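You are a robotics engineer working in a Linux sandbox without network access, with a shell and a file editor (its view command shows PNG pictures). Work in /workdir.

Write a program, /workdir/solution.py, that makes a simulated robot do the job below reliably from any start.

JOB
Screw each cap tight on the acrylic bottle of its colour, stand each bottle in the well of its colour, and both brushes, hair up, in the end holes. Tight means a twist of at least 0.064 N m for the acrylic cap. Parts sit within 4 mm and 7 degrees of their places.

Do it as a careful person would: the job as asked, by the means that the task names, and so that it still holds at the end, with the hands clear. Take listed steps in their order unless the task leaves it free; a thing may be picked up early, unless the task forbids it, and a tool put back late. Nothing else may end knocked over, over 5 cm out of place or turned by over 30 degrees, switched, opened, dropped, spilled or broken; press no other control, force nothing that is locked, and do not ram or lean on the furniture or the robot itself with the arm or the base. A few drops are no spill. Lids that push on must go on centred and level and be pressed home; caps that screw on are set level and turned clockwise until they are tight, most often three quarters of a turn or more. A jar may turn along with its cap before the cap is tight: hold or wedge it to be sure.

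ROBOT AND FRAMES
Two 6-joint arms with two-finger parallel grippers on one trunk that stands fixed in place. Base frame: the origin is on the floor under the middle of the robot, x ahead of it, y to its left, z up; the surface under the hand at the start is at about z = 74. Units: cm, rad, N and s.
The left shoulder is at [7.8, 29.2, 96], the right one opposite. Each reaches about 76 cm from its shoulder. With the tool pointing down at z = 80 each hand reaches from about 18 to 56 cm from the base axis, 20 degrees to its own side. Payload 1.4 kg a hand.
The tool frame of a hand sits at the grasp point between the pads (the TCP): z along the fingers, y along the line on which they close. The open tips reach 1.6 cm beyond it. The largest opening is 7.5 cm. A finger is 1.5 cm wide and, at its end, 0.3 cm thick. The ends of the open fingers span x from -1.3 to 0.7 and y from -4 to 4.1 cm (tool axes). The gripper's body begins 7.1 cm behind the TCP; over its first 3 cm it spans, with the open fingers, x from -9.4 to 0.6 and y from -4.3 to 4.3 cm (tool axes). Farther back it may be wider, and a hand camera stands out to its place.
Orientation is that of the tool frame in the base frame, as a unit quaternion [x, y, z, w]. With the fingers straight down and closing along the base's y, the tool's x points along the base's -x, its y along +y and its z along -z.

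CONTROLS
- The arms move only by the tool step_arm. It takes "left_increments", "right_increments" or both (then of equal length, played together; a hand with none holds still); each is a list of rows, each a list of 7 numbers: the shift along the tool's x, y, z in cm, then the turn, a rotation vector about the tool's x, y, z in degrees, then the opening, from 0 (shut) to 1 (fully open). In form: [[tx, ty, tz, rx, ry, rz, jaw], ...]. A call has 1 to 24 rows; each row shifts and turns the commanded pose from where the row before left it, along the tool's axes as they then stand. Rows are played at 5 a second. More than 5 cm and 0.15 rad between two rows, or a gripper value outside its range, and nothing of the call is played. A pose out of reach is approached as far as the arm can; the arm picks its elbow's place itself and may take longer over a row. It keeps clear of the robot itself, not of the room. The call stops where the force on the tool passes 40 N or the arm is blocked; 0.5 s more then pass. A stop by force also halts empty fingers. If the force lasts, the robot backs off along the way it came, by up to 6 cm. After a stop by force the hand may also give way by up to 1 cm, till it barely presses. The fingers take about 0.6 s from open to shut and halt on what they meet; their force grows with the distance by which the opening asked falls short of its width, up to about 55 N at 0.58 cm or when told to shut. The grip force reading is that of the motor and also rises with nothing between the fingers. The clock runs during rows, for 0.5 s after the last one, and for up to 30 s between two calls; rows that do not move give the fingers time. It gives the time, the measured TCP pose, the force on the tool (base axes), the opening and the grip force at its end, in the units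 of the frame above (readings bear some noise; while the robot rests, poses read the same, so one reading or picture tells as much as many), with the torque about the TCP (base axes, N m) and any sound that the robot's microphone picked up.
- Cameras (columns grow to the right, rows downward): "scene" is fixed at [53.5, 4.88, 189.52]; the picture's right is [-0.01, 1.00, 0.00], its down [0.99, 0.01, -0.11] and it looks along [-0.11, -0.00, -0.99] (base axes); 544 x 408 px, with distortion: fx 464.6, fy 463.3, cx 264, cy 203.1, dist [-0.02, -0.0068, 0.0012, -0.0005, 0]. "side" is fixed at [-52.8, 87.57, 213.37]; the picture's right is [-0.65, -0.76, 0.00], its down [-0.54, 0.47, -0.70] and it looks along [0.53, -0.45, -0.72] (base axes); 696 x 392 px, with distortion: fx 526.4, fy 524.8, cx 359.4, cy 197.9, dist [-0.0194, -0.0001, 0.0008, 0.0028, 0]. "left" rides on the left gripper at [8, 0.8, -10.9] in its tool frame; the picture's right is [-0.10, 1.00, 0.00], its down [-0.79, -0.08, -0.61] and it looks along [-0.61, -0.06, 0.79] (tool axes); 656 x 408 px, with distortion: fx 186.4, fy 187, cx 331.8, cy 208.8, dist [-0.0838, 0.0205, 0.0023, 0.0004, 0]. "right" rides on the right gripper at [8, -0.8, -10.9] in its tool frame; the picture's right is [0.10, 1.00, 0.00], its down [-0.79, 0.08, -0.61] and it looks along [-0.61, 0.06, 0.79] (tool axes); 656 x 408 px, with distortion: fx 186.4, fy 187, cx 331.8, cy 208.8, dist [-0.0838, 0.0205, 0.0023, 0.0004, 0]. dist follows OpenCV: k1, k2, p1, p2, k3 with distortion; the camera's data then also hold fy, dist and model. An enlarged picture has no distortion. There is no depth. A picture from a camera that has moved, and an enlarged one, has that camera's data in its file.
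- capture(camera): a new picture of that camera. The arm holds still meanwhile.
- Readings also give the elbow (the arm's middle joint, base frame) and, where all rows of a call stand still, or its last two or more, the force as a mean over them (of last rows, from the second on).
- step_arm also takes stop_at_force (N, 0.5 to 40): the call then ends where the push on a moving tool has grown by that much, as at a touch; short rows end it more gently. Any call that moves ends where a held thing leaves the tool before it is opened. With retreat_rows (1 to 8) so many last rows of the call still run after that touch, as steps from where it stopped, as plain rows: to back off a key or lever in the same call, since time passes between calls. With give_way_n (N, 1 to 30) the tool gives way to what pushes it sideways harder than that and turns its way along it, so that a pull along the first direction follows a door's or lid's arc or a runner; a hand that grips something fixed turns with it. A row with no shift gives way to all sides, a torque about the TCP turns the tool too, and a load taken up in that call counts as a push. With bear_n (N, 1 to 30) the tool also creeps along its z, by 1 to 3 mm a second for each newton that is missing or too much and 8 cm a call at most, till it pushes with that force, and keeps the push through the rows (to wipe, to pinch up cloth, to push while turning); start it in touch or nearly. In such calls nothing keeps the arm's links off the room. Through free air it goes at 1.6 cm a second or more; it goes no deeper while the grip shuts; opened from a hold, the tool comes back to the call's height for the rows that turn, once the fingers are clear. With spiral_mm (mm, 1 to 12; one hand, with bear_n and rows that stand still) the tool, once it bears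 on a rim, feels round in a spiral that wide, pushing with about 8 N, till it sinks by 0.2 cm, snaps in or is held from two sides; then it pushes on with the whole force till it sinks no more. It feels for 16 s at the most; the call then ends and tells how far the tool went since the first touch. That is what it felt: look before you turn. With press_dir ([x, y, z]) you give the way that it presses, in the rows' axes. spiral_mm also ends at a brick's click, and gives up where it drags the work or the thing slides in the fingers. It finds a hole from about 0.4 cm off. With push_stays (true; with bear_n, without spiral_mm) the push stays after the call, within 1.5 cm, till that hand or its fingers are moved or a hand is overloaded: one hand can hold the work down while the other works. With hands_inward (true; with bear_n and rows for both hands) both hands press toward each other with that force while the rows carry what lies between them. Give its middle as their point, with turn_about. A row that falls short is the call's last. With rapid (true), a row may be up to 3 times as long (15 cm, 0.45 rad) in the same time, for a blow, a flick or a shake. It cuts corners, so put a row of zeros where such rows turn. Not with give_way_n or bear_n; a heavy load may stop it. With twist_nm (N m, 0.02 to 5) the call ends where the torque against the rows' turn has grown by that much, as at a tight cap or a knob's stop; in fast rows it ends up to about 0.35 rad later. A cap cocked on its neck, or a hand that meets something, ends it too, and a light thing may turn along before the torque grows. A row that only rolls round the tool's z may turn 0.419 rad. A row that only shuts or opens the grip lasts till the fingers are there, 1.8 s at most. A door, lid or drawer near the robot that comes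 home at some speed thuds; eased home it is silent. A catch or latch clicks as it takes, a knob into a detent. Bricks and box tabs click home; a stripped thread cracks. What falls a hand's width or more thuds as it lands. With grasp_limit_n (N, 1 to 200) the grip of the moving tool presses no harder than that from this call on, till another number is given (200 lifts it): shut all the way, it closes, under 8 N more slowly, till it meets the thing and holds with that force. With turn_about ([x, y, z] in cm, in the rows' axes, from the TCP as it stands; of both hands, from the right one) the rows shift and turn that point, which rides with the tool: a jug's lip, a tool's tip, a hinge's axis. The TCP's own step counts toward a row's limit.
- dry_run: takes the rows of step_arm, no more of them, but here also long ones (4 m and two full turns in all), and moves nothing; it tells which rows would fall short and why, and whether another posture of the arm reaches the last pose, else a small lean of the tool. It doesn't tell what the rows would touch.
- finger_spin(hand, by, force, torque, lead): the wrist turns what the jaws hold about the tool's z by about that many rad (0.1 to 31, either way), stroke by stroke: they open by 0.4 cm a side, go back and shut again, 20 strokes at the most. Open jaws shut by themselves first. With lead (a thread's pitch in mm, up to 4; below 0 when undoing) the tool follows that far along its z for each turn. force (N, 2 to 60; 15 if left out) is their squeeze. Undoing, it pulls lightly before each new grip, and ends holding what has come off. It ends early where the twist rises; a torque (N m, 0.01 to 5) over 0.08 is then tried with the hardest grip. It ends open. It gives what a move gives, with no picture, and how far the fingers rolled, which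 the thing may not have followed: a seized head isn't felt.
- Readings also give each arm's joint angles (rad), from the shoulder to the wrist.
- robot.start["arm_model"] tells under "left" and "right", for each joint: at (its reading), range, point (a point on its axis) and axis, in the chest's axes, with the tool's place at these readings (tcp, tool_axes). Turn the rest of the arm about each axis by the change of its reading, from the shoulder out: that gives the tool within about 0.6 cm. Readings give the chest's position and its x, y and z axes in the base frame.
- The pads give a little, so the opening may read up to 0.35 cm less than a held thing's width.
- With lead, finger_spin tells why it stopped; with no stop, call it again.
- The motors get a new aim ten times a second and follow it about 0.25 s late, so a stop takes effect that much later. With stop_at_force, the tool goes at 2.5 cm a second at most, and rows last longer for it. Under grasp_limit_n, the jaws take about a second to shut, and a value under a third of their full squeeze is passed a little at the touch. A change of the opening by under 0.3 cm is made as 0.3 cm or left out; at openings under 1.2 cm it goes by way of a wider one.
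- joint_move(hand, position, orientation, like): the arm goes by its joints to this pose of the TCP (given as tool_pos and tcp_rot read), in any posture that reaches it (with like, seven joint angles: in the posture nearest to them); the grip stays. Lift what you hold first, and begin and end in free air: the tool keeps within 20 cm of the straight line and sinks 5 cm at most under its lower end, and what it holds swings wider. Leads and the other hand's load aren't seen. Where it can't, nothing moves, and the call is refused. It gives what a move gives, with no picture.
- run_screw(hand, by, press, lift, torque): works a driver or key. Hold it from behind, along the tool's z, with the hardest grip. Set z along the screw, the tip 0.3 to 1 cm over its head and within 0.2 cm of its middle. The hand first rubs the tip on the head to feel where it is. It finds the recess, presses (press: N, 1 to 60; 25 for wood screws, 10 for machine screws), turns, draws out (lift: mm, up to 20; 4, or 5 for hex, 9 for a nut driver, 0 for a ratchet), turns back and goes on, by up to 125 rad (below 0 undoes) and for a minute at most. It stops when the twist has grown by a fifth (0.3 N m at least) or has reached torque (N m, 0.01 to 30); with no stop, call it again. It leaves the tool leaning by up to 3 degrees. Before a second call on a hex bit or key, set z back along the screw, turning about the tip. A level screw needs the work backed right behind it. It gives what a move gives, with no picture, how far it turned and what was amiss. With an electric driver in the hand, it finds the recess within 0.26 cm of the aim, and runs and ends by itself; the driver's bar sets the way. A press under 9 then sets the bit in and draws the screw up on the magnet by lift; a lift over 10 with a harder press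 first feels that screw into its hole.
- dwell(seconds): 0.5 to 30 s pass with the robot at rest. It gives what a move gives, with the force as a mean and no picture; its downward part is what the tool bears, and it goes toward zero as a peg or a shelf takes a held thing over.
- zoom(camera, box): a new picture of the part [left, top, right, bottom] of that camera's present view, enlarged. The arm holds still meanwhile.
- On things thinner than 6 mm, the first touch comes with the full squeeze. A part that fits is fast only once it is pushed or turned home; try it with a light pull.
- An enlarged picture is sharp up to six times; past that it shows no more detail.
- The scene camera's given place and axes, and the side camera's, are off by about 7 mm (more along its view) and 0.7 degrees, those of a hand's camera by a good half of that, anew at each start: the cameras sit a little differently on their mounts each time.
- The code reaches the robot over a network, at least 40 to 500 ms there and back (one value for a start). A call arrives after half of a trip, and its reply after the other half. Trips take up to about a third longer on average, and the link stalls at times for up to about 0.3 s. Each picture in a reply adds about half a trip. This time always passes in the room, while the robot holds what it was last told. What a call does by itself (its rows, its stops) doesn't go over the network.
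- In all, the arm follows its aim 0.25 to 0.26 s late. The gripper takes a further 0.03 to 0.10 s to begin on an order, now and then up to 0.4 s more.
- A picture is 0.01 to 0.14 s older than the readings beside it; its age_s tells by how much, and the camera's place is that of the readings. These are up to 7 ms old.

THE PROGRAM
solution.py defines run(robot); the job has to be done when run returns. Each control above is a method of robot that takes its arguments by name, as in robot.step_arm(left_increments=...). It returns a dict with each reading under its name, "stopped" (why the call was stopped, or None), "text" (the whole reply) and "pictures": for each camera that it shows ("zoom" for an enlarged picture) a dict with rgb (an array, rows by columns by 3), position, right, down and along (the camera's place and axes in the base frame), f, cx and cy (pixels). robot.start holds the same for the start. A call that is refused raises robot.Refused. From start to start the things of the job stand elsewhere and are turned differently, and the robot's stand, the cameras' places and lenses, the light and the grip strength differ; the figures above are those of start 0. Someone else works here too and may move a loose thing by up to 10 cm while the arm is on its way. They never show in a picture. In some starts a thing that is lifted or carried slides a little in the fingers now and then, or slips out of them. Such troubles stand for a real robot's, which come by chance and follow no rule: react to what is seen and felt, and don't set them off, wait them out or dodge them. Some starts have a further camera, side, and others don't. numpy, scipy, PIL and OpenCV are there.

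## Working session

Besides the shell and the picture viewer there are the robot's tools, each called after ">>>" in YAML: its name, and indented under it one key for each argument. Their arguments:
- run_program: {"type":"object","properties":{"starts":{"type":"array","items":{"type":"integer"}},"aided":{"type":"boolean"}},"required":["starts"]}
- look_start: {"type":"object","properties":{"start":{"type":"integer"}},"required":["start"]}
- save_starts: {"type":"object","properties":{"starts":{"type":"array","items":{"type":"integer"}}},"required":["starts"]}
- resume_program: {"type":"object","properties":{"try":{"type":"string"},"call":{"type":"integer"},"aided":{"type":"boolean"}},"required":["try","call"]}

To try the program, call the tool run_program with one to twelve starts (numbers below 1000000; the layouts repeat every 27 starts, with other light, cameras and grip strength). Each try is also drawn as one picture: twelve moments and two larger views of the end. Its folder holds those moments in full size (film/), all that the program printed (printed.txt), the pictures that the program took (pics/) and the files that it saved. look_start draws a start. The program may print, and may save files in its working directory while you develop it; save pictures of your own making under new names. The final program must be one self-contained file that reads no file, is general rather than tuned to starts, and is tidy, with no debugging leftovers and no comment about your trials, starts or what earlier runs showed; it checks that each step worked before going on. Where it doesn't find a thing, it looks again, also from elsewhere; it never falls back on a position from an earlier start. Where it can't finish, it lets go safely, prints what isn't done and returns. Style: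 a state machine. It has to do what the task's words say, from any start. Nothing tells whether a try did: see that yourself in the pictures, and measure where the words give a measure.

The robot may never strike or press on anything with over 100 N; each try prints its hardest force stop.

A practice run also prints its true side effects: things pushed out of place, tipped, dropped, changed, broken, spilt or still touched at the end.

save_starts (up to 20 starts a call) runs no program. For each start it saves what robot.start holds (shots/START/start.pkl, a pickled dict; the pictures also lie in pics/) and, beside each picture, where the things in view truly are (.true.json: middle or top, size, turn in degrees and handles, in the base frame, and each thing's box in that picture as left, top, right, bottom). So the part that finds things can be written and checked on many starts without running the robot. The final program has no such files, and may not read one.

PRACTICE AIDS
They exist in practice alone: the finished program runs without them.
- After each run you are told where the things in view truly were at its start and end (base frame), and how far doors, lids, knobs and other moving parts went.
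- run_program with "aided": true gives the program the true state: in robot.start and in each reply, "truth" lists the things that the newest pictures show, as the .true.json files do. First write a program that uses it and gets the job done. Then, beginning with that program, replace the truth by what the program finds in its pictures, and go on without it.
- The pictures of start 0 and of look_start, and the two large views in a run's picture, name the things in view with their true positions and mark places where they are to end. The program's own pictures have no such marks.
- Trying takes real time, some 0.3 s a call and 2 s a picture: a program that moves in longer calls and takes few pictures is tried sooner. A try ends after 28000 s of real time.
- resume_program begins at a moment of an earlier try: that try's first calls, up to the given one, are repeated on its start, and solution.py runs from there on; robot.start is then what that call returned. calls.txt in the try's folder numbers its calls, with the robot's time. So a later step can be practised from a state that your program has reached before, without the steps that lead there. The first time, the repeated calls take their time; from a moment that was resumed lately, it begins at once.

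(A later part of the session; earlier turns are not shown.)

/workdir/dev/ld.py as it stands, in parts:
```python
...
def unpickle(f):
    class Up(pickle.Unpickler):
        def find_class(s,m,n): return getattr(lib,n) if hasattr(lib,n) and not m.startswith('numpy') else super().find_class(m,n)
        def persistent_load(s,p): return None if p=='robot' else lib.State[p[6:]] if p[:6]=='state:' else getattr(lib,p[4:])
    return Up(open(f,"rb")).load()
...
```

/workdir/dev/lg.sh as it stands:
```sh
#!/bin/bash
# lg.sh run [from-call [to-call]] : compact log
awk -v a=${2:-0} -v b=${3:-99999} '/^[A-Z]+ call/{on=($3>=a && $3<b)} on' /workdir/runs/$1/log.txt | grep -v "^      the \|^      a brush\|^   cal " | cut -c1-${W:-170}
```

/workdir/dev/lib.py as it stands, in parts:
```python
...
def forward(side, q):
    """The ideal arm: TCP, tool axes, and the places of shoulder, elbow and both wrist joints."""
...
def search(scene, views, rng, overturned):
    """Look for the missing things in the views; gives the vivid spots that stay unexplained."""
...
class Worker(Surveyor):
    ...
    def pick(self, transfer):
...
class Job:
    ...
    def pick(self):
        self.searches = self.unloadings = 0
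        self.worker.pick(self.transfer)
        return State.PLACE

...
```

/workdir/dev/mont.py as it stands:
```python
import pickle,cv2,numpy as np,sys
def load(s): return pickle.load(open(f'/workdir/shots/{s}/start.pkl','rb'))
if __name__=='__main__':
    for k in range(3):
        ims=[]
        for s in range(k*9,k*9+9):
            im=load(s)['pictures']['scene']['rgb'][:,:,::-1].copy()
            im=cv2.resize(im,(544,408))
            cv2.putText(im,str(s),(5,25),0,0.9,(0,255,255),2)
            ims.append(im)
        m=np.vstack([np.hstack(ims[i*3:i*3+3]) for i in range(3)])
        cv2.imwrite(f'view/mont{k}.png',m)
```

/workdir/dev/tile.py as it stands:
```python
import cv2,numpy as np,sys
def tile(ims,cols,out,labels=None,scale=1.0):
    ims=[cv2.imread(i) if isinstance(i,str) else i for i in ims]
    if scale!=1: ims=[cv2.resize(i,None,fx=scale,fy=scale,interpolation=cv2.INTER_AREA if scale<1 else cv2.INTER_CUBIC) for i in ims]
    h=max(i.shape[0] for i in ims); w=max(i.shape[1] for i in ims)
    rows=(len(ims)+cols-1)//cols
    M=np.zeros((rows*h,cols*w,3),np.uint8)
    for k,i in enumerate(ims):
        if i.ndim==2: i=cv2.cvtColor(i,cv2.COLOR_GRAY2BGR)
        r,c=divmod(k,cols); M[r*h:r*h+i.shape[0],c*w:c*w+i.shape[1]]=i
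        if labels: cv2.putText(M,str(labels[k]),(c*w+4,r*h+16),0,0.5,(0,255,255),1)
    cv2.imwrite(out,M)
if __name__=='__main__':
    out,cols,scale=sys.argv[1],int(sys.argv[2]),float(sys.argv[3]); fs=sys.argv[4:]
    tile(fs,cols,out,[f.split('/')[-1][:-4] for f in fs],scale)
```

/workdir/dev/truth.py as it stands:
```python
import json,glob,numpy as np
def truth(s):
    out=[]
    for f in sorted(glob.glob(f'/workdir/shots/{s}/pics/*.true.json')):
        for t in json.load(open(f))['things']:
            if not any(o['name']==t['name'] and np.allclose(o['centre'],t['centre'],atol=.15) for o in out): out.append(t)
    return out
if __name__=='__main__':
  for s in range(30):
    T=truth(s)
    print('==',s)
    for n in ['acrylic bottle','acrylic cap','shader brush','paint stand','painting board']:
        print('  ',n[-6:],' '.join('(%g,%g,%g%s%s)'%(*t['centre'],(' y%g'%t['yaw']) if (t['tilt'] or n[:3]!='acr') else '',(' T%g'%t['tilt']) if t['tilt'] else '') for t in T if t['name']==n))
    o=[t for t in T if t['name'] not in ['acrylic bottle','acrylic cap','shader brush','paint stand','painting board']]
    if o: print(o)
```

```bash
cd /workdir; W=230 dev/lg.sh 029_start53 560 653 | grep -v "fit #" | head -50; cat dev/t_sends.py; python3 dev/t_sends.py 029_start53 590 662 | tail -40 | cut -c1-220
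```

```text
CHOOSE call 571 t 1255 cpu 73 
PICK call 571 t 1255 cpu 75 the bottle of well 4 right cost 2.11 lean 26 held -25 from [51.29  4.73 78.97] -> [ 26.91 -41.85  74.6 ] 
      settle 0.04/0.09 n581
      closed gap 3.34 off [-0.04  0.01 -0.12]
PLACE call 582 t 1278 cpu 76 
    load [-0.08  0.03  0.79] [-0.4   0.   -0.92] slid 0.43
    load [-0.09  0.07  0.83] [-0.39 -0.   -0.92] slid 0.08
      settle 0.08/0.20 n590
      down push 0: off [-0.09  0.06  0.07] F [-4.2  1.5 13.1]
    placed the bottle of well 4 [ 26.73 -41.87  74.59]  ([25.4, -41.1, 79.0], 90.0, 0) None
CHOOSE call 594 t 1302 cpu 77 
PICK call 594 t 1302 cpu 80 the cap of well 4 left cost 8.12 lean 15 held 15 from [ 20.25 -16.23  75.63] -> [ 25.13 -12.17  74.6 ] 
   [call 603 {'left hand out of reach, approached as far as the arm can': "row 1 (row 1: the arm would meet the robot's body; short by 0.4 cm and 0.017 rad)"}]
  !!! Trouble('the left arm was stopped: left hand out of reach, approached as far as the arm can') 
RECOVER call 603 t 1325 cpu 81 
SURVEY call 603 t 1325 cpu 81 
      stand #606 (array([-0.05, -0.03, -0.03]), np.float64(-0.01))
CHOOSE call 644 t 1414 cpu 90 
PICK call 644 t 1414 cpu 93 the cap of well 4 left cost 8.55 lean 20 held 20 from [ 20.22 -16.24  75.63] -> [ 25.13 -12.17  74.6 ] 
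   [call 650 {'left hand out of reach, approached as far as the arm can': "row 5 (row 5: the arm would meet the robot's body; short by 0.4 cm and 0.0 rad)"}]
  !!! Trouble('the left arm was stopped: left hand out of reach, approached as far as the arm can') 
RECOVER call 650 t 1436 cpu 94 
SURVEY call 650 t 1436 cpu 94 
   [call 651 {'left hand out of reach, approached as far as the arm can': "row 1 (row 1: the arm would meet the robot's body; short by 2.4 cm and 0.0 rad)"}]
  !!! Trouble('the left arm was stopped: left hand out of reach, approached as far as the arm can') 
RECOVER call 651 t 1438 cpu 94 
SURVEY call 651 t 1438 cpu 94 
   [call 652 {'left hand out of reach, approached as far as the arm can': "row 1 (row 1: the arm would meet the robot's body; short by 2.8 cm and 0.0 rad)"}]
  !!! Trouble('the left arm was stopped: left hand out of reach, approached as far as the arm can') 
RECOVER call 652 t 1440 cpu 94 
SURVEY call 652 t 1440 cpu 94 
   [call 653 {'left hand out of reach, approached as far as the arm can': "row 1 (row 1: the arm would meet the robot's body; short by 2.2 cm and 0.0 rad)"}]
  !!! Trouble('the left arm was stopped: left hand out of reach, approached as far as the arm can') 
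import sys; sys.path.insert(0,'/workdir/dev')
from ld import *
S=unpickle('runs/%s/sends.pkl'%sys.argv[1]); a,b=int(sys.argv[2]),int(sys.argv[3])
for s in S:
    if a<=s['n']<=b:
        A=s['aims'][-1]; p=forward(s['side'],np.array([A,s['q']]))[0]
        print(s['n'],'%.0f'%s['t'],s['side'],'/'.join(s['where'][:3])[:28].ljust(28),len(s['aims']),'q',s['q'],'aim-q',np.round((A-s['q'])*1000).astype(int),'d',p[0]-p[1],'F',s['force'],(s['stopped'] or '')[:20])
592 1299 -1 grip/let_go/place            2 q [-0.67  0.02  2.59  0.41  1.21 -1.4 ] aim-q [ 2 -1  3 -4  7 -5] d [-0.05 -0.05 -0.05] F [-0.5 -0.5  3.2] 
593 1302 -1 follow/glide/let_go          6 q [-0.73 -0.09  2.52  0.61  1.2  -1.46] aim-q [ -2   2  -2   9  -8 -14] d [-0.04  0.16 -0.01] F [-1.4  4.6 -1.2] 
595 1309 -1 follow/travel/park           12 q [-1.18 -0.07  1.67  1.33  0.59 -1.83] aim-q [  0  -4   6  -5 -11   1] d [0.1  0.1  0.09] F [ 0.7  5.6 -3.7] 
597 1314 1 follow/travel/move           16 q [0.16 0.34 1.54 1.08 0.98 0.36] aim-q [ 0  6 -2 -9 15 24] d [ 0.32  0.06 -0.22] F [-7.1  1.1 -1.8] 
598 1318 1 follow/travel/move           15 q [1.11 0.64 1.45 0.9  1.27 1.95] aim-q [-1  6 -4 -3 10  7] d [ 0.28 -0.09 -0.19] F [-3.4  7.9  0.6] 
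600 1321 1 grip/approach/pick           2 q [1.11 0.64 1.45 0.9  1.28 1.95] aim-q [-2  5 -4 -3  8  4] d [ 0.26 -0.07 -0.18] F [-3.3  6.9 -0.2] 
601 1323 1 follow/travel/move           7 q [1.11 0.76 1.58 0.65 1.28 1.95] aim-q [-3  5  0 -5  5 -7] d [ 0.2   0.05 -0.23] F [-0.1 -0.8  2.3] 
603 1325 1 follow/glide/close_on        7 q [1.11 0.77 1.57 0.65 1.27 1.95] aim-q [  16   69   20 -101  -12   28] d [-0.71 -0.61 -3.04] F [-3.8  5.6  2.3] left hand out of rea
604 1330 1 follow/travel/park           17 q [0.07 0.31 1.57 1.07 0.97 0.26] aim-q [ -3   2 -21  31 -15 -33] d [-0.18  0.04  0.51] F [7.7 0.9 1.7] 
605 1334 1 follow/travel/park           17 q [-1.19 -0.08  1.71  1.31  0.59 -1.83] aim-q [  7  -3 -25  18  -4   4] d [ 0.18 -0.21  0.77] F [0.4 5.3 2.6] 
618 1349 -1 follow/travel/move           19 q [-1.24 -0.1   2.24  1.31  1.5  -0.67] aim-q [ 2  1  2  7  9 14] d [-0.15  0.2   0.07] F [-0.1 -2.5  0.1] 
620 1352 -1 follow/travel/move           7 q [-1.02  0.01  1.88  1.22  1.45 -0.37] aim-q [-6  7 -6 -5 -8  3] d [ 0.13 -0.24 -0.03] F [-1.6  1.8 -0.4] 
622 1356 -1 follow/travel/move           12 q [0.05 0.18 1.86 1.3  1.34 0.36] aim-q [ 1  3 -2  9 -6  9] d [-0.13  0.14  0.09] F [-1.4 -0.1  0.5] 
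624 1359 -1 follow/travel/move           7 q [-0.07  0.31  1.6   1.2   1.65  0.44] aim-q [ 0  4 -1 -7  7  6] d [ 0.19 -0.11 -0.13] F [-6.   0.7 -1.5] 
626 1364 -1 follow/travel/move           11 q [0.45 0.74 1.12 1.33 1.45 1.17] aim-q [  1  13 -18  14  -7  16] d [ 0.    0.2  -0.05] F [-8.4 -4.7 -1.3] 
628 1367 -1 follow/travel/move           8 q [0.21 0.69 1.12 1.23 1.68 1.45] aim-q [-1 -2 -7 -2  6  8] d [ 0.28 -0.08  0.29] F [10.6  1.6  2.5] 
630 1374 -1 follow/travel/park           24 q [-1.18 -0.08  1.68  1.34  0.59 -1.82] aim-q [  0  -2   2  -6 -12 -10] d [ 0.18 -0.02  0.19] F [ 1.1 -2.4  2.3] 
632 1380 1 follow/travel/move           19 q [ 0.46  0.36  1.45  1.04  1.45 -1.65] aim-q [  3   2   6 -20   8  12] d [ 0.26 -0.1  -0.12] F [-4.8  3.3 -1.7] 
634 1385 1 follow/travel/park           19 q [-1.18 -0.08  1.68  1.32  0.6  -1.82] aim-q [ -1  -6   6   5 -14  -7] d [ 0.05 -0.31  0.12] F [0.9 3.1 1.6] 
636 1392 -1 follow/travel/move           24 q [ 0.54  0.72  1.02  0.93  1.56 -1.58] aim-q [ 1  6 -7 -5  7 13] d [ 0.21  0.02 -0.02] F [-8.3 -5.  -1.8] 
638 1398 -1 follow/travel/park           20 q [-0.21  0.17  1.58  1.34  1.58 -0.22] aim-q [-3 -2 -2 12  2 18] d [-0.27  0.01  0.12] F [ 5.2 -0.3  1.3] 
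639 1402 -1 follow/travel/park           20 q [-1.18 -0.08  1.68  1.32  0.59 -1.82] aim-q [  0  -2  -1  -6 -11  -7] d [ 0.18 -0.05  0.29] F [ 0.3  3.7 -3.2] 
641 1408 1 follow/travel/move           19 q [ 0.16  0.71  1.02  1.06  1.53 -1.85] aim-q [ 0  8 -8 -7 12 -7] d [ 0.37  0.12 -0.02] F [-7.1  0.6 -0.8] 
643 1414 1 follow/travel/move           22 q [0.33 0.94 0.84 0.55 1.78 0.29] aim-q [  4   3   3 -15  17  11] d [ 0.22 -0.06 -0.05] F [-12.8   5.4  -2. ] 
645 1429 1 follow/travel/move           22 q [1.07 0.62 1.51 0.84 1.2  1.91] aim-q [  1  -6   4   4 -14  12] d [-0.27  0.03  0.27] F [ 3.8 -7.1 -1.8] 
647 1431 1 grip/approach/pick           2 q [1.07 0.62 1.51 0.84 1.2  1.91] aim-q [  1  -6   4   4 -14  12] d [-0.26  0.03  0.26] F [ 3.6 -6.2 -1.3] 
648 1433 1 follow/travel/move           7 q [1.07 0.75 1.63 0.58 1.19 1.92] aim-q [ 2  3  1 -8 -7 10] d [-0.12 -0.16 -0.04] F [-2.2  2.2  3. ] 
650 1436 1 follow/glide/close_on        7 q [1.09 0.82 1.63 0.51 1.19 1.94] aim-q [  5  16  -2 -22   9  10] d [ 0.05 -0.26 -0.63] F [-2.3  5.2  2.2] left hand out of rea
651 1438 1 follow/travel/park           18 q [1.09 0.82 1.62 0.52 1.19 1.94] aim-q [-1038  -515   -42   549  -282 -1725] d [21.16 33.53 20.47] F [ 1.2 -1.6 -3.7] left hand out of rea
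652 1440 1 follow/travel/park           18 q [1.09 0.81 1.62 0.53 1.19 1.95] aim-q [-1040  -505   -45   540  -283 -1730] d [21.28 33.58 20.16] F [ 0.7 -2.5 -4.1] left hand out of rea
653 1441 1 follow/travel/park           18 q [1.09 0.79 1.62 0.55 1.19 1.94] aim-q [-1044  -486   -39   516  -285 -1734] d [21.24 33.74 19.27] F [ 1.7 -1.8 -2.7] left hand out of rea
654 1443 1 follow/travel/park           17 q [1.09 0.79 1.62 0.55 1.19 1.94] aim-q [-1019  -479   -39   507  -278 -1693] d [21.15 32.8  19.08] F [ 1.7 -1.6 -4.1] left hand out of rea
655 1444 1 follow/travel/park           17 q [1.09 0.79 1.62 0.55 1.19 1.95] aim-q [-1019  -478   -42   511  -278 -1694] d [21.13 32.83 19.07] F [ 2.  -1.8 -4.6] left hand out of rea
656 1446 1 follow/travel/park           17 q [1.09 0.79 1.62 0.55 1.19 1.95] aim-q [-1019  -478   -40   509  -278 -1694] d [21.14 32.84 19.04] F [ 1.5 -2.4 -3.5] left hand out of rea
657 1448 1 follow/travel/park           17 q [1.09 0.79 1.62 0.55 1.19 1.95] aim-q [-1020  -477   -41   509  -278 -1694] d [21.16 32.84 19.03] F [ 0.8 -1.9 -3.2] left hand out of rea
658 1449 1 follow/travel/park           17 q [1.1  0.78 1.62 0.55 1.2  1.95] aim-q [-1021  -475   -42   509  -280 -1696] d [21.2  32.84 19.  ] F [ 1.4 -1.2 -3.1] left hand out of rea
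659 1451 1 follow/travel/park           17 q [1.1  0.78 1.62 0.55 1.2  1.95] aim-q [-1021  -476   -40   507  -279 -1696] d [21.17 32.85 18.97] F [ 1.1 -0.8 -3.7] left hand out of rea
660 1452 1 follow/travel/park           17 q [1.1  0.79 1.62 0.55 1.19 1.95] aim-q [-1020  -477   -39   507  -277 -1696] d [21.18 32.88 18.98] F [ 0.9 -1.9 -3.2] left hand out of rea
661 1454 1 follow/travel/park           17 q [1.1  0.79 1.62 0.55 1.19 1.95] aim-q [-1020  -477   -39   506  -278 -1696] d [21.18 32.88 18.96] F [ 1.6 -2.1 -2.7] left hand out of rea
662 1456 1 follow/travel/park           17 q [1.1  0.78 1.62 0.55 1.19 1.95] aim-q [-1021  -475   -42   510  -278 -1696] d [21.19 32.9  18.96] F [ 1.1 -1.5 -3. ] left hand out of rea
```

```bash
cd /workdir; python3 - <<'E'
import sys; sys.path.insert(0,'dev')
from ld import *
S=unpickle('runs/029_start53/sends.pkl')
for s in S:
    if s['n'] in (601,603,648,650,651,604):
        print(s['n'],'q',s['q'])
        for nm,q in [('q',s['q'])]+[('aim%d'%i,a) for i,a in list(enumerate(s['aims']))[:5:1 if s['n'] in(650,651,604) else 4]]:
            t,a,j=forward(1,q)
            print('  ',nm,'tcp',t,'cam',t+a@[8.7,.8,-11.8],'body-x',t+a@[-9.6,4.4,-5],t+a@[-9.6,-4.4,-5],'front',t+a@[.6,4.4,-6],t+a@[.6,-4.4,-6])
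        print('   axes',forward(1,s['q'])[1].T.round(2).tolist())
E
sed -n 648,655p runs/029_start53/calls.txt | cut -c1-300
```

```text
601 q [1.11 0.76 1.58 0.65 1.28 1.95]
   q tcp [ 19.14 -16.04  80.91] cam [ 15.14 -18.32  94.85] body-x [23.18 -5.17 82.34] [ 29.61 -11.17  82.7 ] front [ 16.69 -11.87  86.6 ] [ 23.12 -17.87  86.95]
   aim0 tcp [ 19.43 -15.98  87.11] cam [ 15.32 -18.24 101.02] body-x [23.5  -5.13 88.57] [ 29.91 -11.15  88.97] front [ 16.96 -11.8   92.78] [ 23.36 -17.82  93.18]
   aim4 tcp [ 19.34 -15.99  80.68] cam [ 15.23 -18.26  94.59] body-x [23.4  -5.14 82.14] [ 29.81 -11.16  82.54] front [ 16.87 -11.81  86.35] [ 23.27 -17.83  86.75]
   axes [[-0.66, -0.68, 0.32], [-0.73, 0.68, -0.04], [-0.19, -0.26, -0.95]]
603 q [1.11 0.77 1.57 0.65 1.27 1.95]
   q tcp [ 19.08 -16.    80.64] cam [ 15.14 -18.35  94.59] body-x [23.12 -5.14 82.11] [ 29.55 -11.13  82.41] front [ 16.66 -11.86  86.36] [ 23.09 -17.85  86.66]
   aim0 tcp [ 18.93 -16.26  80.12] cam [ 15.04 -18.53  94.1 ] body-x [22.9  -5.36 81.5 ] [ 29.37 -11.31  81.83] front [ 16.49 -12.09  85.81] [ 22.96 -18.04  86.14]
   aim4 tcp [ 18.37 -16.61  77.6 ] cam [ 14.63 -18.86  91.62] body-x [22.35 -5.7  78.91] [ 28.83 -11.64  79.19] front [ 15.99 -12.43  83.31] [ 22.47 -18.37  83.58]
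   axes [[-0.65, -0.68, 0.32], [-0.73, 0.68, -0.03], [-0.2, -0.26, -0.95]]
604 q [0.07 0.31 1.57 1.07 0.97 0.26]
   q tcp [39.98 17.21 98.5 ] cam [ 29.96  23.4  107.27] body-x [ 48.5   24.99 100.35] [ 49.32  17.9  105.49] front [ 38.29  24.12 100.77] [ 39.11  17.02 105.91]
   aim0 tcp [ 19.07 -15.91  83.77] cam [ 15.15 -18.3   97.72] body-x [23.11 -5.05 85.26] [ 29.54 -11.05  85.54] front [ 16.65 -11.79  89.51] [ 23.09 -17.78  89.78]
   aim1 tcp [ 19.08 -15.89  86.72] cam [ 15.16 -18.27 100.67] body-x [23.12 -5.03 88.21] [ 29.56 -11.02  88.49] front [ 16.66 -11.76  92.45] [ 23.1  -17.76  92.73]
   aim2 tcp [ 19.56 -15.52  89.24] cam [ 15.62 -17.64 103.22] body-x [23.81 -4.72 90.58] [ 30.13 -10.83  90.93] front [ 17.23 -11.27  94.92] [ 23.55 -17.38  95.27]
   aim3 tcp [ 21.84 -13.87  90.  ] cam [ 17.64 -15.37 103.99] body-x [26.51 -3.21 91.05] [32.57 -9.56 91.68] front [19.62 -9.35 95.5 ] [ 25.68 -15.7   96.13]
   aim4 tcp [ 24.06 -12.16  90.85] cam [ 19.56 -12.98 104.8 ] body-x [29.15 -1.67 91.6 ] [34.93 -8.23 92.58] front [21.93 -7.35 96.15] [ 27.71 -13.91  97.12]
   axes [[-0.99, -0.14, -0.04], [-0.09, 0.81, -0.58], [0.11, -0.57, -0.81]]
648 q [1.07 0.75 1.63 0.58 1.19 1.92]
   q tcp [ 19.57 -15.57  80.84] cam [ 16.4  -16.95  95.11] body-x [23.68 -4.64 81.34] [ 30.12 -10.63  81.69] front [ 17.46 -11.04  86.38] [ 23.9  -17.02  86.74]
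   aim0 tcp [ 19.57 -15.73  87.37] cam [ 16.52 -17.08 101.67] body-x [23.6  -4.77 87.78] [ 30.09 -10.7   88.12] front [ 17.47 -11.19  92.91] [ 23.96 -17.13  93.24]
   aim4 tcp [ 19.45 -15.73  80.8 ] cam [ 16.4  -17.07  95.1 ] body-x [23.5  -4.78 81.22] [ 29.98 -10.72  81.56] front [ 17.36 -11.19  86.34] [ 23.84 -17.14  86.68]
   axes [[-0.63, -0.66, 0.41], [-0.73, 0.68, -0.04], [-0.25, -0.32, -0.91]]
650 q [1.09 0.82 1.63 0.51 1.19 1.94]
   q tcp [ 18.67 -16.27  78.23] cam [ 15.58 -17.75  92.51] body-x [22.78 -5.35 78.78] [ 29.23 -11.33  79.06] front [ 16.59 -11.78  83.82] [ 23.03 -17.76  84.1 ]
   aim0 tcp [ 19.37 -15.82  80.02] cam [ 16.22 -17.25  94.28] body-x [23.4  -4.86 80.54] [ 29.89 -10.8   80.88] front [ 17.23 -11.31  85.57] [ 23.72 -17.25  85.91]
   aim1 tcp [ 19.22 -15.95  79.36] cam [ 16.04 -17.43  93.62] body-x [23.25 -5.   79.93] [ 29.73 -10.94  80.27] front [ 17.07 -11.47  84.93] [ 23.55 -17.41  85.27]
   aim2 tcp [ 19.06 -16.13  78.76] cam [ 15.86 -17.63  93.01] body-x [23.09 -5.18 79.34] [ 29.57 -11.12  79.68] front [ 16.9  -11.65  84.33] [ 23.38 -17.59  84.67]
   aim3 tcp [ 18.91 -16.37  78.21] cam [ 15.7  -17.85  92.46] body-x [22.94 -5.42 78.78] [ 29.43 -11.36  79.13] front [ 16.75 -11.89  83.77] [ 23.23 -17.83  84.12]
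   aim4 tcp [ 18.72 -16.53  77.6 ] cam [ 15.51 -18.03  91.85] body-x [22.76 -5.59 78.18] [ 29.24 -11.53  78.52] front [ 16.56 -12.05  83.16] [ 23.04 -18.    83.5 ]
   axes [[-0.63, -0.66, 0.4], [-0.73, 0.68, -0.03], [-0.25, -0.32, -0.91]]
651 q [1.09 0.82 1.62 0.52 1.19 1.94]
   q tcp [ 18.76 -16.43  78.53] cam [ 15.65 -17.86  92.81] body-x [22.86 -5.5  79.05] [ 29.31 -11.48  79.36] front [ 16.67 -11.92  84.1 ] [ 23.12 -17.9   84.41]
   aim0 tcp [ 18.67 -16.2   81.36] cam [ 15.6  -17.72  95.63] body-x [22.79 -5.28 81.93] [ 29.23 -11.27  82.19] front [ 16.6  -11.73  86.96] [ 23.05 -17.71  87.22]
   aim1 tcp [ 18.69 -16.18  84.3 ] cam [ 15.61 -17.69  98.58] body-x [22.8  -5.26 84.87] [ 29.25 -11.24  85.14] front [ 16.62 -11.7   89.9 ] [ 23.06 -17.68  90.16]
   aim2 tcp [ 18.7  -16.16  87.25] cam [ 15.62 -17.66 101.52] body-x [22.81 -5.23 87.82] [ 29.26 -11.22  88.08] front [ 16.62 -11.67  92.84] [ 23.07 -17.66  93.11]
   aim3 tcp [ 19.51 -15.6   89.48] cam [ 16.35 -16.75 103.78] body-x [23.87 -4.77 89.85] [ 30.18 -10.89  90.26] front [ 17.52 -10.96  94.98] [ 23.83 -17.09  95.39]
   aim4 tcp [ 21.79 -13.96  90.24] cam [ 18.29 -14.47 104.48] body-x [26.55 -3.29 90.31] [32.61 -9.63 91.09] front [19.86 -9.05 95.52] [ 25.92 -15.39  96.29]
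   axes [[-0.63, -0.66, 0.41], [-0.73, 0.68, -0.04], [-0.25, -0.32, -0.91]]
648 1433.4 s step_arm
649 1434.0 s zoom
650 1436.2 s step_arm
651 1438.0 s step_arm
652 1439.7 s step_arm
653 1441.3 s step_arm
654 1442.9 s step_arm
655 1444.4 s step_arm
```

```bash
cd /workdir; W=200 dev/lg.sh 029_start37 818 955 | grep -v "sp 0.50\|settle" | cut -c1-190 | head -60
```

```text
CHOOSE call 820 t 1412 cpu 87 
PICK call 820 t 1412 cpu 90 the bottle of well 3 right cost 3.53 lean 0 held 0 from [ 44.03 -23.07  79.47] -> [30.68 -8.44 74.6 ] 
      fit #828 bottle L9.85 sp 0.25 share 0.93 n 95/102 paint 0.90 d [ 0.15 -0.1  -0.  ] err [ 0.16  0.   -0.  ] tilt 0.3/0
      closed gap 3.37 off [-0.07 -0.05 -0.27]
PLACE call 830 t 1434 cpu 90 
   [call 831 step_arm stopped: stopped in row 4 (right hand): the held thing left the tool; the commanded pose is now the measured one]
   [call 831 {'stopped in row 4 (right hand)': 'the held thing left the tool; the commanded pose is now the measured one'}]
  !!! Trouble('the right arm was stopped: stopped in row 4 (right hand): the held thing left the tool; the commanded pose is now the measured one') 
RECOVER call 831 t 1437 cpu 90 
SURVEY call 834 t 1441 cpu 90 
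      stand #836 (array([-0.05, -0.06, -0.02]), np.float64(0.02))
CHOOSE call 869 t 1485 cpu 100 
PICK call 869 t 1485 cpu 103 the bottle of well 3 right cost 3.54 lean 0 held 0 from [ 44.88 -22.83  79.56] -> [30.68 -8.44 74.6 ] 
      fit #876 bottle L9.85 sp 0.25 share 0.96 n 98/102 paint 0.90 d [ 0.12  0.01 -0.  ] err [ 0.09 -0.04 -0.  ] tilt 0.3/0
      closed gap 3.33 off [ 0.08  0.11 -0.14]
PLACE call 879 t 1511 cpu 104 
      fit #881 bottle L9.85 sp 0.10 share 0.82 n 57/65+45/59 paint 0.89 d [ 0.02 -0.01  0.08] err [0.06 0.11 0.02] tilt 0.5/0
    load [ 0.1  -0.01  1.16] [ 0.  0. -1.] slid 0.09
      fit #884 bottle L9.85 sp 0.10 share 0.89 n 60/65+51/60 paint 0.89 d [-0.   -0.01  0.03] err [ 0.01 -0.   -0.04] tilt 0.4/0
    load [ 0.1  -0.02  1.12] [ 0.  0. -1.] slid 0.04
      down push 0: off [0.05 0.05 0.12] F [2.6 1.9 6.2]
      fit #890 bottle L9.85 sp 0.25 share 0.85 n 86/101 paint 0.90 d [0.01 0.14 0.06] err [0.01 0.04 0.06] tilt 0.1/0
    placed the bottle of well 3 [30.69 -8.31 74.66]  ([31.9, -7.9, 79.0], 90.0, 0) None
CHOOSE call 890 t 1525 cpu 106 
PICK call 890 t 1525 cpu 106 the bottle of well 3 left cost 1.79 lean 0 held 0 from [30.69 -8.31 79.59] -> [46.72  7.52 75.2 ] 
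      fit #898 bottle L9.85 sp 0.25 share 0.89 n 91/102 paint 0.90 d [-0.   -0.21 -0.02] err [ 0.01 -0.18 -0.02] tilt 0.3/0
      closed gap 3.40 off [-0.   -0.09 -0.1 ]
PLACE call 900 t 1547 cpu 106 
      fit #903 bottle L9.85 sp 0.10 share 0.86 n 68/71+51/68 paint 0.75 d [-0.07 -0.1   0.1 ] err [ 0.01 -0.15 -0.01] tilt 0.3/1
    load [0.12 0.01 1.17] [-0. -0. -1.] slid 0.16
      fit #906 bottle L9.85 sp 0.10 share 0.85 n 56/67+53/61 paint 0.91 d [-0.04 -0.04  0.04] err [-0.15 -0.2   0.15] tilt 0.3/1
    load [0.17 0.03 1.13] [-0. -0. -1.] slid 0.08
      stand #906 (array([-0.05, -0.26,  0.05]), np.float64(-0.11))
      down push 0: off [-0.04 -0.01 -0.21] F [ 0.8 -2.   1.2]
      down push 0: off [ 0.03 -0.01 -0.08] F [-6.1  2.7  0.7]
      down push 0: off [0.12 0.04 0.25] F [-0.7  0.8  1.8]
      down push 0: off [-0.07  0.01  0.1 ] F [-7.9  4.9  4.9]
      fit #919 bottle L9.85 sp 0.25 share 0.85 n 68/80 paint 0.90 d [-0.17 -0.26  0.12] err [-0.17 -0.16  0.12] tilt 0.1/0
    placed the bottle of well 3 [46.54  7.25 75.32] home ([47.9, 7.9, 79.6], 151.0, 0) None
CHOOSE call 919 t 1576 cpu 109 
PICK call 919 t 1576 cpu 109 the bottle of well 4 left cost 1.51 lean 0 held 0 from [36.36 24.63 79.51] -> [46.73 12.92 75.2 ] 
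      fit #924 bottle L9.85 sp 0.25 share 0.84 n 86/102 paint 0.83 d [-0.09 -0.18 -0.1 ] err [-0.08 -0.19 -0.1 ] tilt 0.1/0
      closed gap 3.37 off [-0.03 -0.1  -0.1 ]
PLACE call 926 t 1587 cpu 109 
      fit #928 bottle L9.85 sp 0.10 share 0.89 n 62/70+31/35 paint 0.86 d [-0.01 -0.04  0.06] err [-0.01 -0.22  0.04] tilt 0.6/0
    load [-0.01 -0.04  1.22] [ 0.01 -0.01 -1.  ] slid 0.12
      fit #931 bottle L9.85 sp 0.10 share 0.83 n 59/70+14/18 paint 0.87 d [ 0.04 -0.03  0.13] err [-0.08 -0.14  0.09] tilt 1.2/1
    load [-0.05 -0.08  1.09] [ 0.01 -0.01 -1.  ] slid 0.14
      stand #931 (array([-0.03, -0.22,  0.03]), np.float64(-0.02))
      down push 0: off [-0.13  0.09  0.38] F [ 8.1 -2.5 11.5]
      down push 6: off [ 0.31 -0.02  0.08] F [-4.2  2.2 10.9]
      down push 0: off [0.71 0.04 0.54] F [ 5.8  1.  14.5]
      down push 6: off [0.99 0.24 0.17] F [ 4.4  1.4 13.8]
      down push 0: off [1.25 0.29 0.64] F [ 2.5  3.7 13.6]
      down push 6: off [ 1.88  0.46 -0.15] F [ 0.3  5.5 10.4]
      down push 0: off [1.91 0.5  0.47] F [ 8.4  1.5 14.5]
      down push 6: off [1.96 0.5  0.21] F [ 7.6  3.5 16. ]
      fit #952 bottle L9.85 sp 0.25 share 0.43 n 35/81 paint 0.00 d [-0.7   0.08 -0.05] err [-0.58  5.47 -0.05] tilt 0.6/0
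      fit #952 bottle L9.85 sp 0.80 share 0.42 n 34/81 paint 0.00 d [-0.71  0.07 -0.04] err [-0.6   5.47 -0.04] tilt 0.6/0
      fit #952 bottle L9.85 sp 0.25 share 0.46 n 34/81+21/39 paint 0.00 d [-0.67  0.07 -0.08] err [-0.55  5.47 -0.08] tilt 0.7/0
```

```bash
cd /workdir; cat > dev/t_sink.py <<'E'
import re,sys,glob
for f in sorted(sum((glob.glob('/workdir/runs/%s_*/log.txt'%r) for r in sys.argv[1:]),[])):
    seq=[];call=None;pick=''
    for l in open(f):
        if l.startswith('PICK'): pick=l
        if l.startswith(('PLACE','RECOVER')): seq=[];call=l.split()[2]
        m=re.search(r'down push (\d+): off \[(.*?)\] F \[(.*?)\]',l)
        if m: seq.append('%s(%s|%s)'%('P' if m[1]!='0' else '',','.join('%.2f'%float(x) for x in m[2].split()),'%.0f'%float(m[3].split()[2])))
        if 'stand #' in l and seq: seq.append('//')
        if ('placed' in l or '!!!' in l) and seq:
            if 'ONTO' not in pick and any(s[0]=='P' for s in seq): print(f.split('/')[3],call,pick.split()[7:12],re.search(r'lean \d+ held \S+',pick)[0],' '.join(seq),'HOME' if 'home' in l else l.strip()[:30])
            seq=[]
E
python3 dev/t_sink.py 024 026 029 | cut -c1-420; grep -c "home (" runs/02[69]_*/log.txt | awk -F: '{s+=$2} END{print s}'
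```

```text
024_start13 695 ['a', 'brush', 'left', 'cost', '7.85'] lean 21 held -75 (0.12,0.00,0.11|3) (-0.00,-0.15,0.11|3) (0.20,0.03,0.31|3) (0.04,-0.11,0.21|3) (0.21,-0.01,0.33|3) (0.02,-0.18,0.41|4) P(0.12,-0.05,-0.08|5) (0.11,-0.12,0.48|3) P(0.03,-0.12,-0.31|5) (0.21,-0.08,0.29|4) HOME
024_start2 336 ['the', 'bottle', 'of', 'well', '2'] lean 20 held -20 (-0.13,0.14,0.30|6) (0.54,-0.38,0.60|8) P(0.77,-0.33,-0.18|2) (0.74,-0.52,0.33|3) (0.68,-0.52,0.67|8) P(0.75,-0.38,0.45|11) HOME
024_start5 410 ['the', 'bottle', 'of', 'well', '4'] lean 15 held -15 (-0.28,-0.14,0.32|7) (0.52,0.22,0.59|4) P(0.44,0.29,-0.44|-0) (0.47,0.36,-0.03|-1) (0.52,0.22,0.16|2) HOME
026_start17 907 ['the', 'bottle', 'of', 'well', '1'] lean 0 held 0 (0.09,-0.01,0.34|8) (-0.39,-0.32,0.77|13) P(-0.35,-0.48,-0.42|1) (-0.31,-0.33,-0.06|0) (-0.38,-0.29,0.18|4) HOME
026_start17 985 ['the', 'bottle', 'of', 'well', '3'] lean 0 held 0 (0.12,0.07,0.23|8) (0.04,-0.02,0.77|15) P(-0.05,-0.04,0.63|18) // (-0.04,-0.07,0.44|6) P(-0.08,-0.06,0.16|14) (-0.05,-0.07,0.88|16) P(-0.06,-0.09,0.71|20) // (0.05,0.09,-0.39|-2) (0.05,0.19,0.08|1) (0.08,0.12,-0.38|1) (0.13,0.10,0.13|0) HOME
026_start18 1053 ['the', 'bottle', 'of', 'well', '1'] lean 15 held -15 (0.05,0.07,0.37|2) P(0.02,-0.11,-0.67|2) (0.04,0.05,-0.02|-2) (-0.00,-0.16,-0.03|2) (-0.05,0.05,0.05|4) HOME
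026_start18 1178 ['the', 'bottle', 'of', 'well', '3'] lean 25 held -25 (0.02,0.01,0.24|8) (0.56,0.30,0.86|9) P(0.88,0.52,0.54|12) // // (-0.11,0.02,0.15|6) (0.45,0.21,0.74|8) P(0.75,0.44,0.53|10) // // (-0.21,-0.05,-0.05|2) (-0.14,-0.12,-0.08|3) (-0.21,-0.12,-0.23|2) (-0.25,-0.10,-0.03|3) HOME
026_start20 1075 ['the', 'bottle', 'of', 'well', '2'] lean 25 held -25 (-0.30,0.07,0.27|8) (0.33,0.43,0.79|9) P(0.38,0.42,-0.25|3) (0.46,0.36,0.34|0) (0.46,0.33,0.30|2) HOME
026_start20 1107 ['the', 'bottle', 'of', 'well', '3'] lean 30 held -30 (-0.11,0.08,0.22|5) (0.42,-0.29,0.69|9) P(0.67,-0.51,0.37|9) // // (0.03,-0.06,0.02|4) (0.15,-0.04,0.01|2) (0.04,-0.19,-0.01|1) (0.12,-0.07,0.11|3) HOME
029_start30 1128 ['the', 'bottle', 'of', 'well', '1'] lean 20 held -20 (-0.19,0.08,0.32|10) (0.24,0.17,0.82|12) P(0.65,0.40,-0.22|3) (0.59,0.51,0.09|1) (0.64,0.28,0.53|9) P(0.58,0.41,0.35|10) HOME
029_start30 1156 ['the', 'bottle', 'of', 'well', '2'] lean 30 held -30 (-0.21,0.18,0.19|7) (0.11,-0.31,0.72|9) P(0.45,-0.36,-0.25|3) (0.47,-0.46,0.19|0) (0.42,-0.41,0.41|2) P(0.44,-0.33,0.20|7) HOME
029_start30 1315 ['a', 'brush', 'left', 'cost', '5.59'] lean 9 held -80 (-0.06,-0.03,0.17|3) (0.05,0.10,0.08|4) (0.02,0.06,0.08|4) (0.04,0.07,0.21|4) (0.02,-0.05,0.25|4) (0.08,0.06,0.22|5) (0.04,-0.04,0.34|4) (0.05,0.03,0.48|5) P(-0.03,0.06,0.06|5) HOME
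029_start30 1353 ['a', 'brush', 'left', 'cost', '5.92'] lean 15 held -75 (0.16,0.23,0.27|4) (0.03,0.01,0.27|2) (0.11,-0.04,0.14|4) (0.05,-0.01,0.29|3) (0.03,-0.11,0.49|5) P(0.02,0.12,-0.19|4) (0.06,0.07,0.47|4) P(0.02,0.06,-0.20|5) (0.07,0.05,0.35|4) P(-0.02,0.10,-0.11|4) (0.07,-0.02,0.37|4) P(0.07,0.15,0.02|7) HOME
029_start33 648 ['the', 'bottle', 'of', 'well', '4'] lean 29 held -60 (-0.08,-0.09,0.43|5) P(0.07,-0.01,0.20|10) placed the bottle of well 4 [ 
029_start37 926 ['the', 'bottle', 'of', 'well', '4'] lean 0 held 0 (-0.13,0.09,0.38|12) P(0.31,-0.02,0.08|11) (0.71,0.04,0.54|14) P(0.99,0.24,0.17|14) (1.25,0.29,0.64|14) P(1.88,0.46,-0.15|10) (1.91,0.50,0.47|14) P(1.96,0.50,0.21|16) !!! Trouble('the bottle of wel
029_start43 979 ['the', 'bottle', 'of', 'well', '4'] lean 30 held -30 (-0.13,-0.01,0.27|8) (0.54,-0.35,0.39|3) P(0.40,-0.41,-0.35|3) (0.53,-0.33,0.24|1) (0.42,-0.44,0.29|0) HOME
103
```

```bash
cd /workdir; grep -n "hangs False" runs/029_start46/log.txt | cut -c1-100; W=200 dev/lg.sh 029_start46 880 955 | grep -v "settle" | cut -c1-175 | head -60
```

```text
185:    hangs False None ([47.0, 27.2, 79.0], -170.0, 0)
189:    hangs False None ([47.0, 27.2, 79.0], -170.0, 0)
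206:    hangs False None ([47.1, 27.1, 79.0], -169.0, 0)
210:    hangs False None ([47.1, 27.1, 79.0], -169.0, 0)
227:    hangs False None ([47.0, 27.2, 79.0], -169.0, 0)
231:    hangs False None ([47.0, 27.2, 79.0], -169.0, 0)
248:    hangs False None ([47.0, 27.3, 79.0], -169.0, 0)
252:    hangs False None ([47.0, 27.3, 79.0], -169.0, 0)
400:    hangs False None ([49.0, -21.1, 79.0], -127.0, 0)
404:    hangs False None ([49.0, -21.1, 79.0], -127.0, 0)
CHOOSE call 880 t 1497 cpu 89 
PICK call 880 t 1497 cpu 89 the cap of well 5 right cost 1.60 lean 0 held 0 from [45.8  -5.16 75.75] -> [ 39.55 -15.25  82.9 ] ONTO
      fit #888 cap L2.12 sp 0.25 share 0.85 n 57/67 paint 0.86 d [0.   0.19 0.  ] err [0.11 0.17 0.06] tilt 0.6/0
      closed gap 2.67 off [-0.12 -0.12 -0.24]
PLACE call 891 t 1520 cpu 90 
      fit #893 cap L2.12 sp 0.10 share 0.75 n 27/39+21/25 paint 0.86 d [0.05 0.01 0.03] err [ 0.16  0.   -0.03] tilt 0.1/2
      fit #893 cap L2.12 sp 0.50 share 0.81 n 34/39+16/23 paint 0.86 d [-0.03 -0.05  0.12] err [ 0.08 -0.06  0.07] tilt 4.7/2
    load [-0.17 -0.01  0.92] [ 0. -0. -1.] slid 0.06
      fit #896 cap L2.12 sp 0.10 share 0.73 n 36/42+7/17 paint 0.86 d [ 0.03 -0.01  0.04] err [ 0.14  0.12 -0.03] tilt 0.6/2
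      fit #896 cap L2.12 sp 0.50 share 0.89 n 37/41+20/23 paint 0.86 d [ 0.   -0.02  0.08] err [0.12 0.11 0.01] tilt 1.3/2
    load [-0.16 -0.03  0.84] [ 0.01 -0.02 -1.  ] slid 0.09
      fit #896 bottle L8.82 sp 0.25 share 0.57 n 51/90 paint 0.75 d [ 0.1   0.17 -0.03] err [ 0.04  0.02 -0.03] tilt 0.4/0
      fit #896 bottle L8.82 sp 0.80 share 0.62 n 56/90 paint 0.75 d [ 0.1   0.17 -0.02] err [ 0.04  0.01 -0.02] tilt 0.4/0
      fit #896 bottle L8.82 sp 0.25 share 0.65 n 45/90+74/93 paint 0.74 d [-0.1   0.06 -0.01] err [-0.16 -0.09 -0.  ] tilt 0.1/0
  !!! Trouble('the bottle of well 5 is not to be seen where it should be') 
RECOVER call 898 t 1527 cpu 91 
      fit #901 cap L2.12 sp 0.10 share 0.86 n 35/42+7/7 paint 0.86 d [-0.02 -0.03  0.02] err [ 0.11  0.07 -0.06] tilt 0.2/1
      fit #901 cap L2.12 sp 0.50 share 0.87 n 35/39+6/8 paint 0.86 d [-0.07 -0.17  0.19] err [ 0.06 -0.07  0.1 ] tilt 6.4/1
    load [-0.13 -0.03  0.82] [ 0.01 -0.02 -1.  ] slid 0.04
   [call 903 step_arm stopped: stopped in row 6 (right hand): the force on the tool passed its limit at 55 N (the readings are from after the stop); the commanded pose is now 
   [call 903 {'stops so far': '1, the hardest at 55 N', 'stopped in row 6 (right hand)': 'the force on the tool passed its limit at 55 N (the readings are from after the stop)
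  !!! Trouble('the right arm was stopped: stopped in row 6 (right hand): the force on the tool passed its limit at 55 N (the readings are from after the stop); the commanded p
RECOVER call 903 t 1536 cpu 93 
   [call 904 {'stops so far': '1, the hardest at 55 N'}]
   [call 905 {'stops so far': '1, the hardest at 55 N'}]
      fit #906 cap L2.12 sp 0.10 share 0.88 n 37/42+7/8 paint 0.86 d [0.02 0.02 0.05] err [0.12 0.02 0.03] tilt 0.4/2
      fit #906 cap L2.12 sp 0.50 share 0.86 n 34/40+9/10 paint 0.86 d [-0.02 -0.09  0.16] err [ 0.08 -0.09  0.14] tilt 7.1/2
    load [-0.16 -0.04  0.77] [ 0.01 -0.02 -1.  ] slid 0.06
   [call 908 step_arm stopped: stopped in row 6 (right hand): the force on the tool passed its limit at 61 N (the readings are from after the stop); the commanded pose is now 
   [call 908 {'stops so far': '2, the hardest at 61 N', 'stopped in row 6 (right hand)': 'the force on the tool passed its limit at 61 N (the readings are from after the stop)
  !!! Trouble('the right arm was stopped: stopped in row 6 (right hand): the force on the tool passed its limit at 61 N (the readings are from after the stop); the commanded p
RECOVER call 908 t 1542 cpu 94 
   [call 909 {'stops so far': '2, the hardest at 61 N'}]
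   [call 910 {'stops so far': '2, the hardest at 61 N'}]
      fit #911 cap L2.12 sp 0.10 share 0.80 n 35/41+6/10 paint 0.86 d [-0.02 -0.    0.01] err [0.14 0.02 0.09] tilt 0.4/2
      fit #911 cap L2.12 sp 0.50 share 0.83 n 36/40+7/12 paint 0.86 d [-0.07 -0.06  0.08] err [ 0.09 -0.04  0.16] tilt 6.1/2
    load [-0.15 -0.03  0.76] [ 0.01 -0.02 -1.  ] slid 0.02
   [call 913 step_arm stopped: stopped in row 6 (right hand): the force on the tool passed its limit at 60 N (the readings are from after the stop); the commanded pose is now 
   [call 913 {'stops so far': '3, the hardest at 61 N', 'stopped in row 6 (right hand)': 'the force on the tool passed its limit at 60 N (the readings are from after the stop)
  !!! Trouble('the right arm was stopped: stopped in row 6 (right hand): the force on the tool passed its limit at 60 N (the readings are from after the stop); the commanded p
RECOVER call 913 t 1548 cpu 95 
   [call 914 {'stops so far': '3, the hardest at 61 N'}]
   [call 915 step_arm stopped: stopped in row 6 (right hand): the force on the tool passed its limit at 54 N (the readings are from after the stop); the commanded pose is now 
   [call 915 {'stops so far': '4, the hardest at 61 N', 'stopped in row 6 (right hand)': 'the force on the tool passed its limit at 54 N (the readings are from after the stop)
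   [call 916 {'stops so far': '4, the hardest at 61 N'}]
   [call 917 {'stops so far': '4, the hardest at 61 N'}]
SURVEY call 917 t 1555 cpu 95 
   [call 918 {'stops so far': '4, the hardest at 61 N'}]
      stand #919 (array([-0.03, -0.01,  0.  ]), np.float64(0.0))
   [call 930 {'stops so far': '4, the hardest at 61 N'}]
   [call 931 {'stops so far': '4, the hardest at 61 N'}]
   [call 933 {'stops so far': '4, the hardest at 61 N'}]
   [call 935 {'stops so far': '4, the hardest at 61 N'}]
   [call 937 {'stops so far': '4, the hardest at 61 N'}]
   [call 939 {'stops so far': '4, the hardest at 61 N'}]
   [call 940 {'stops so far': '4, the hardest at 61 N'}]
   [call 941 {'stops so far': '4, the hardest at 61 N'}]
   [call 943 {'stops so far': '4, the hardest at 61 N'}]
   [call 945 {'stops so far': '4, the hardest at 61 N'}]
   [call 947 {'stops so far': '4, the hardest at 61 N'}]
```

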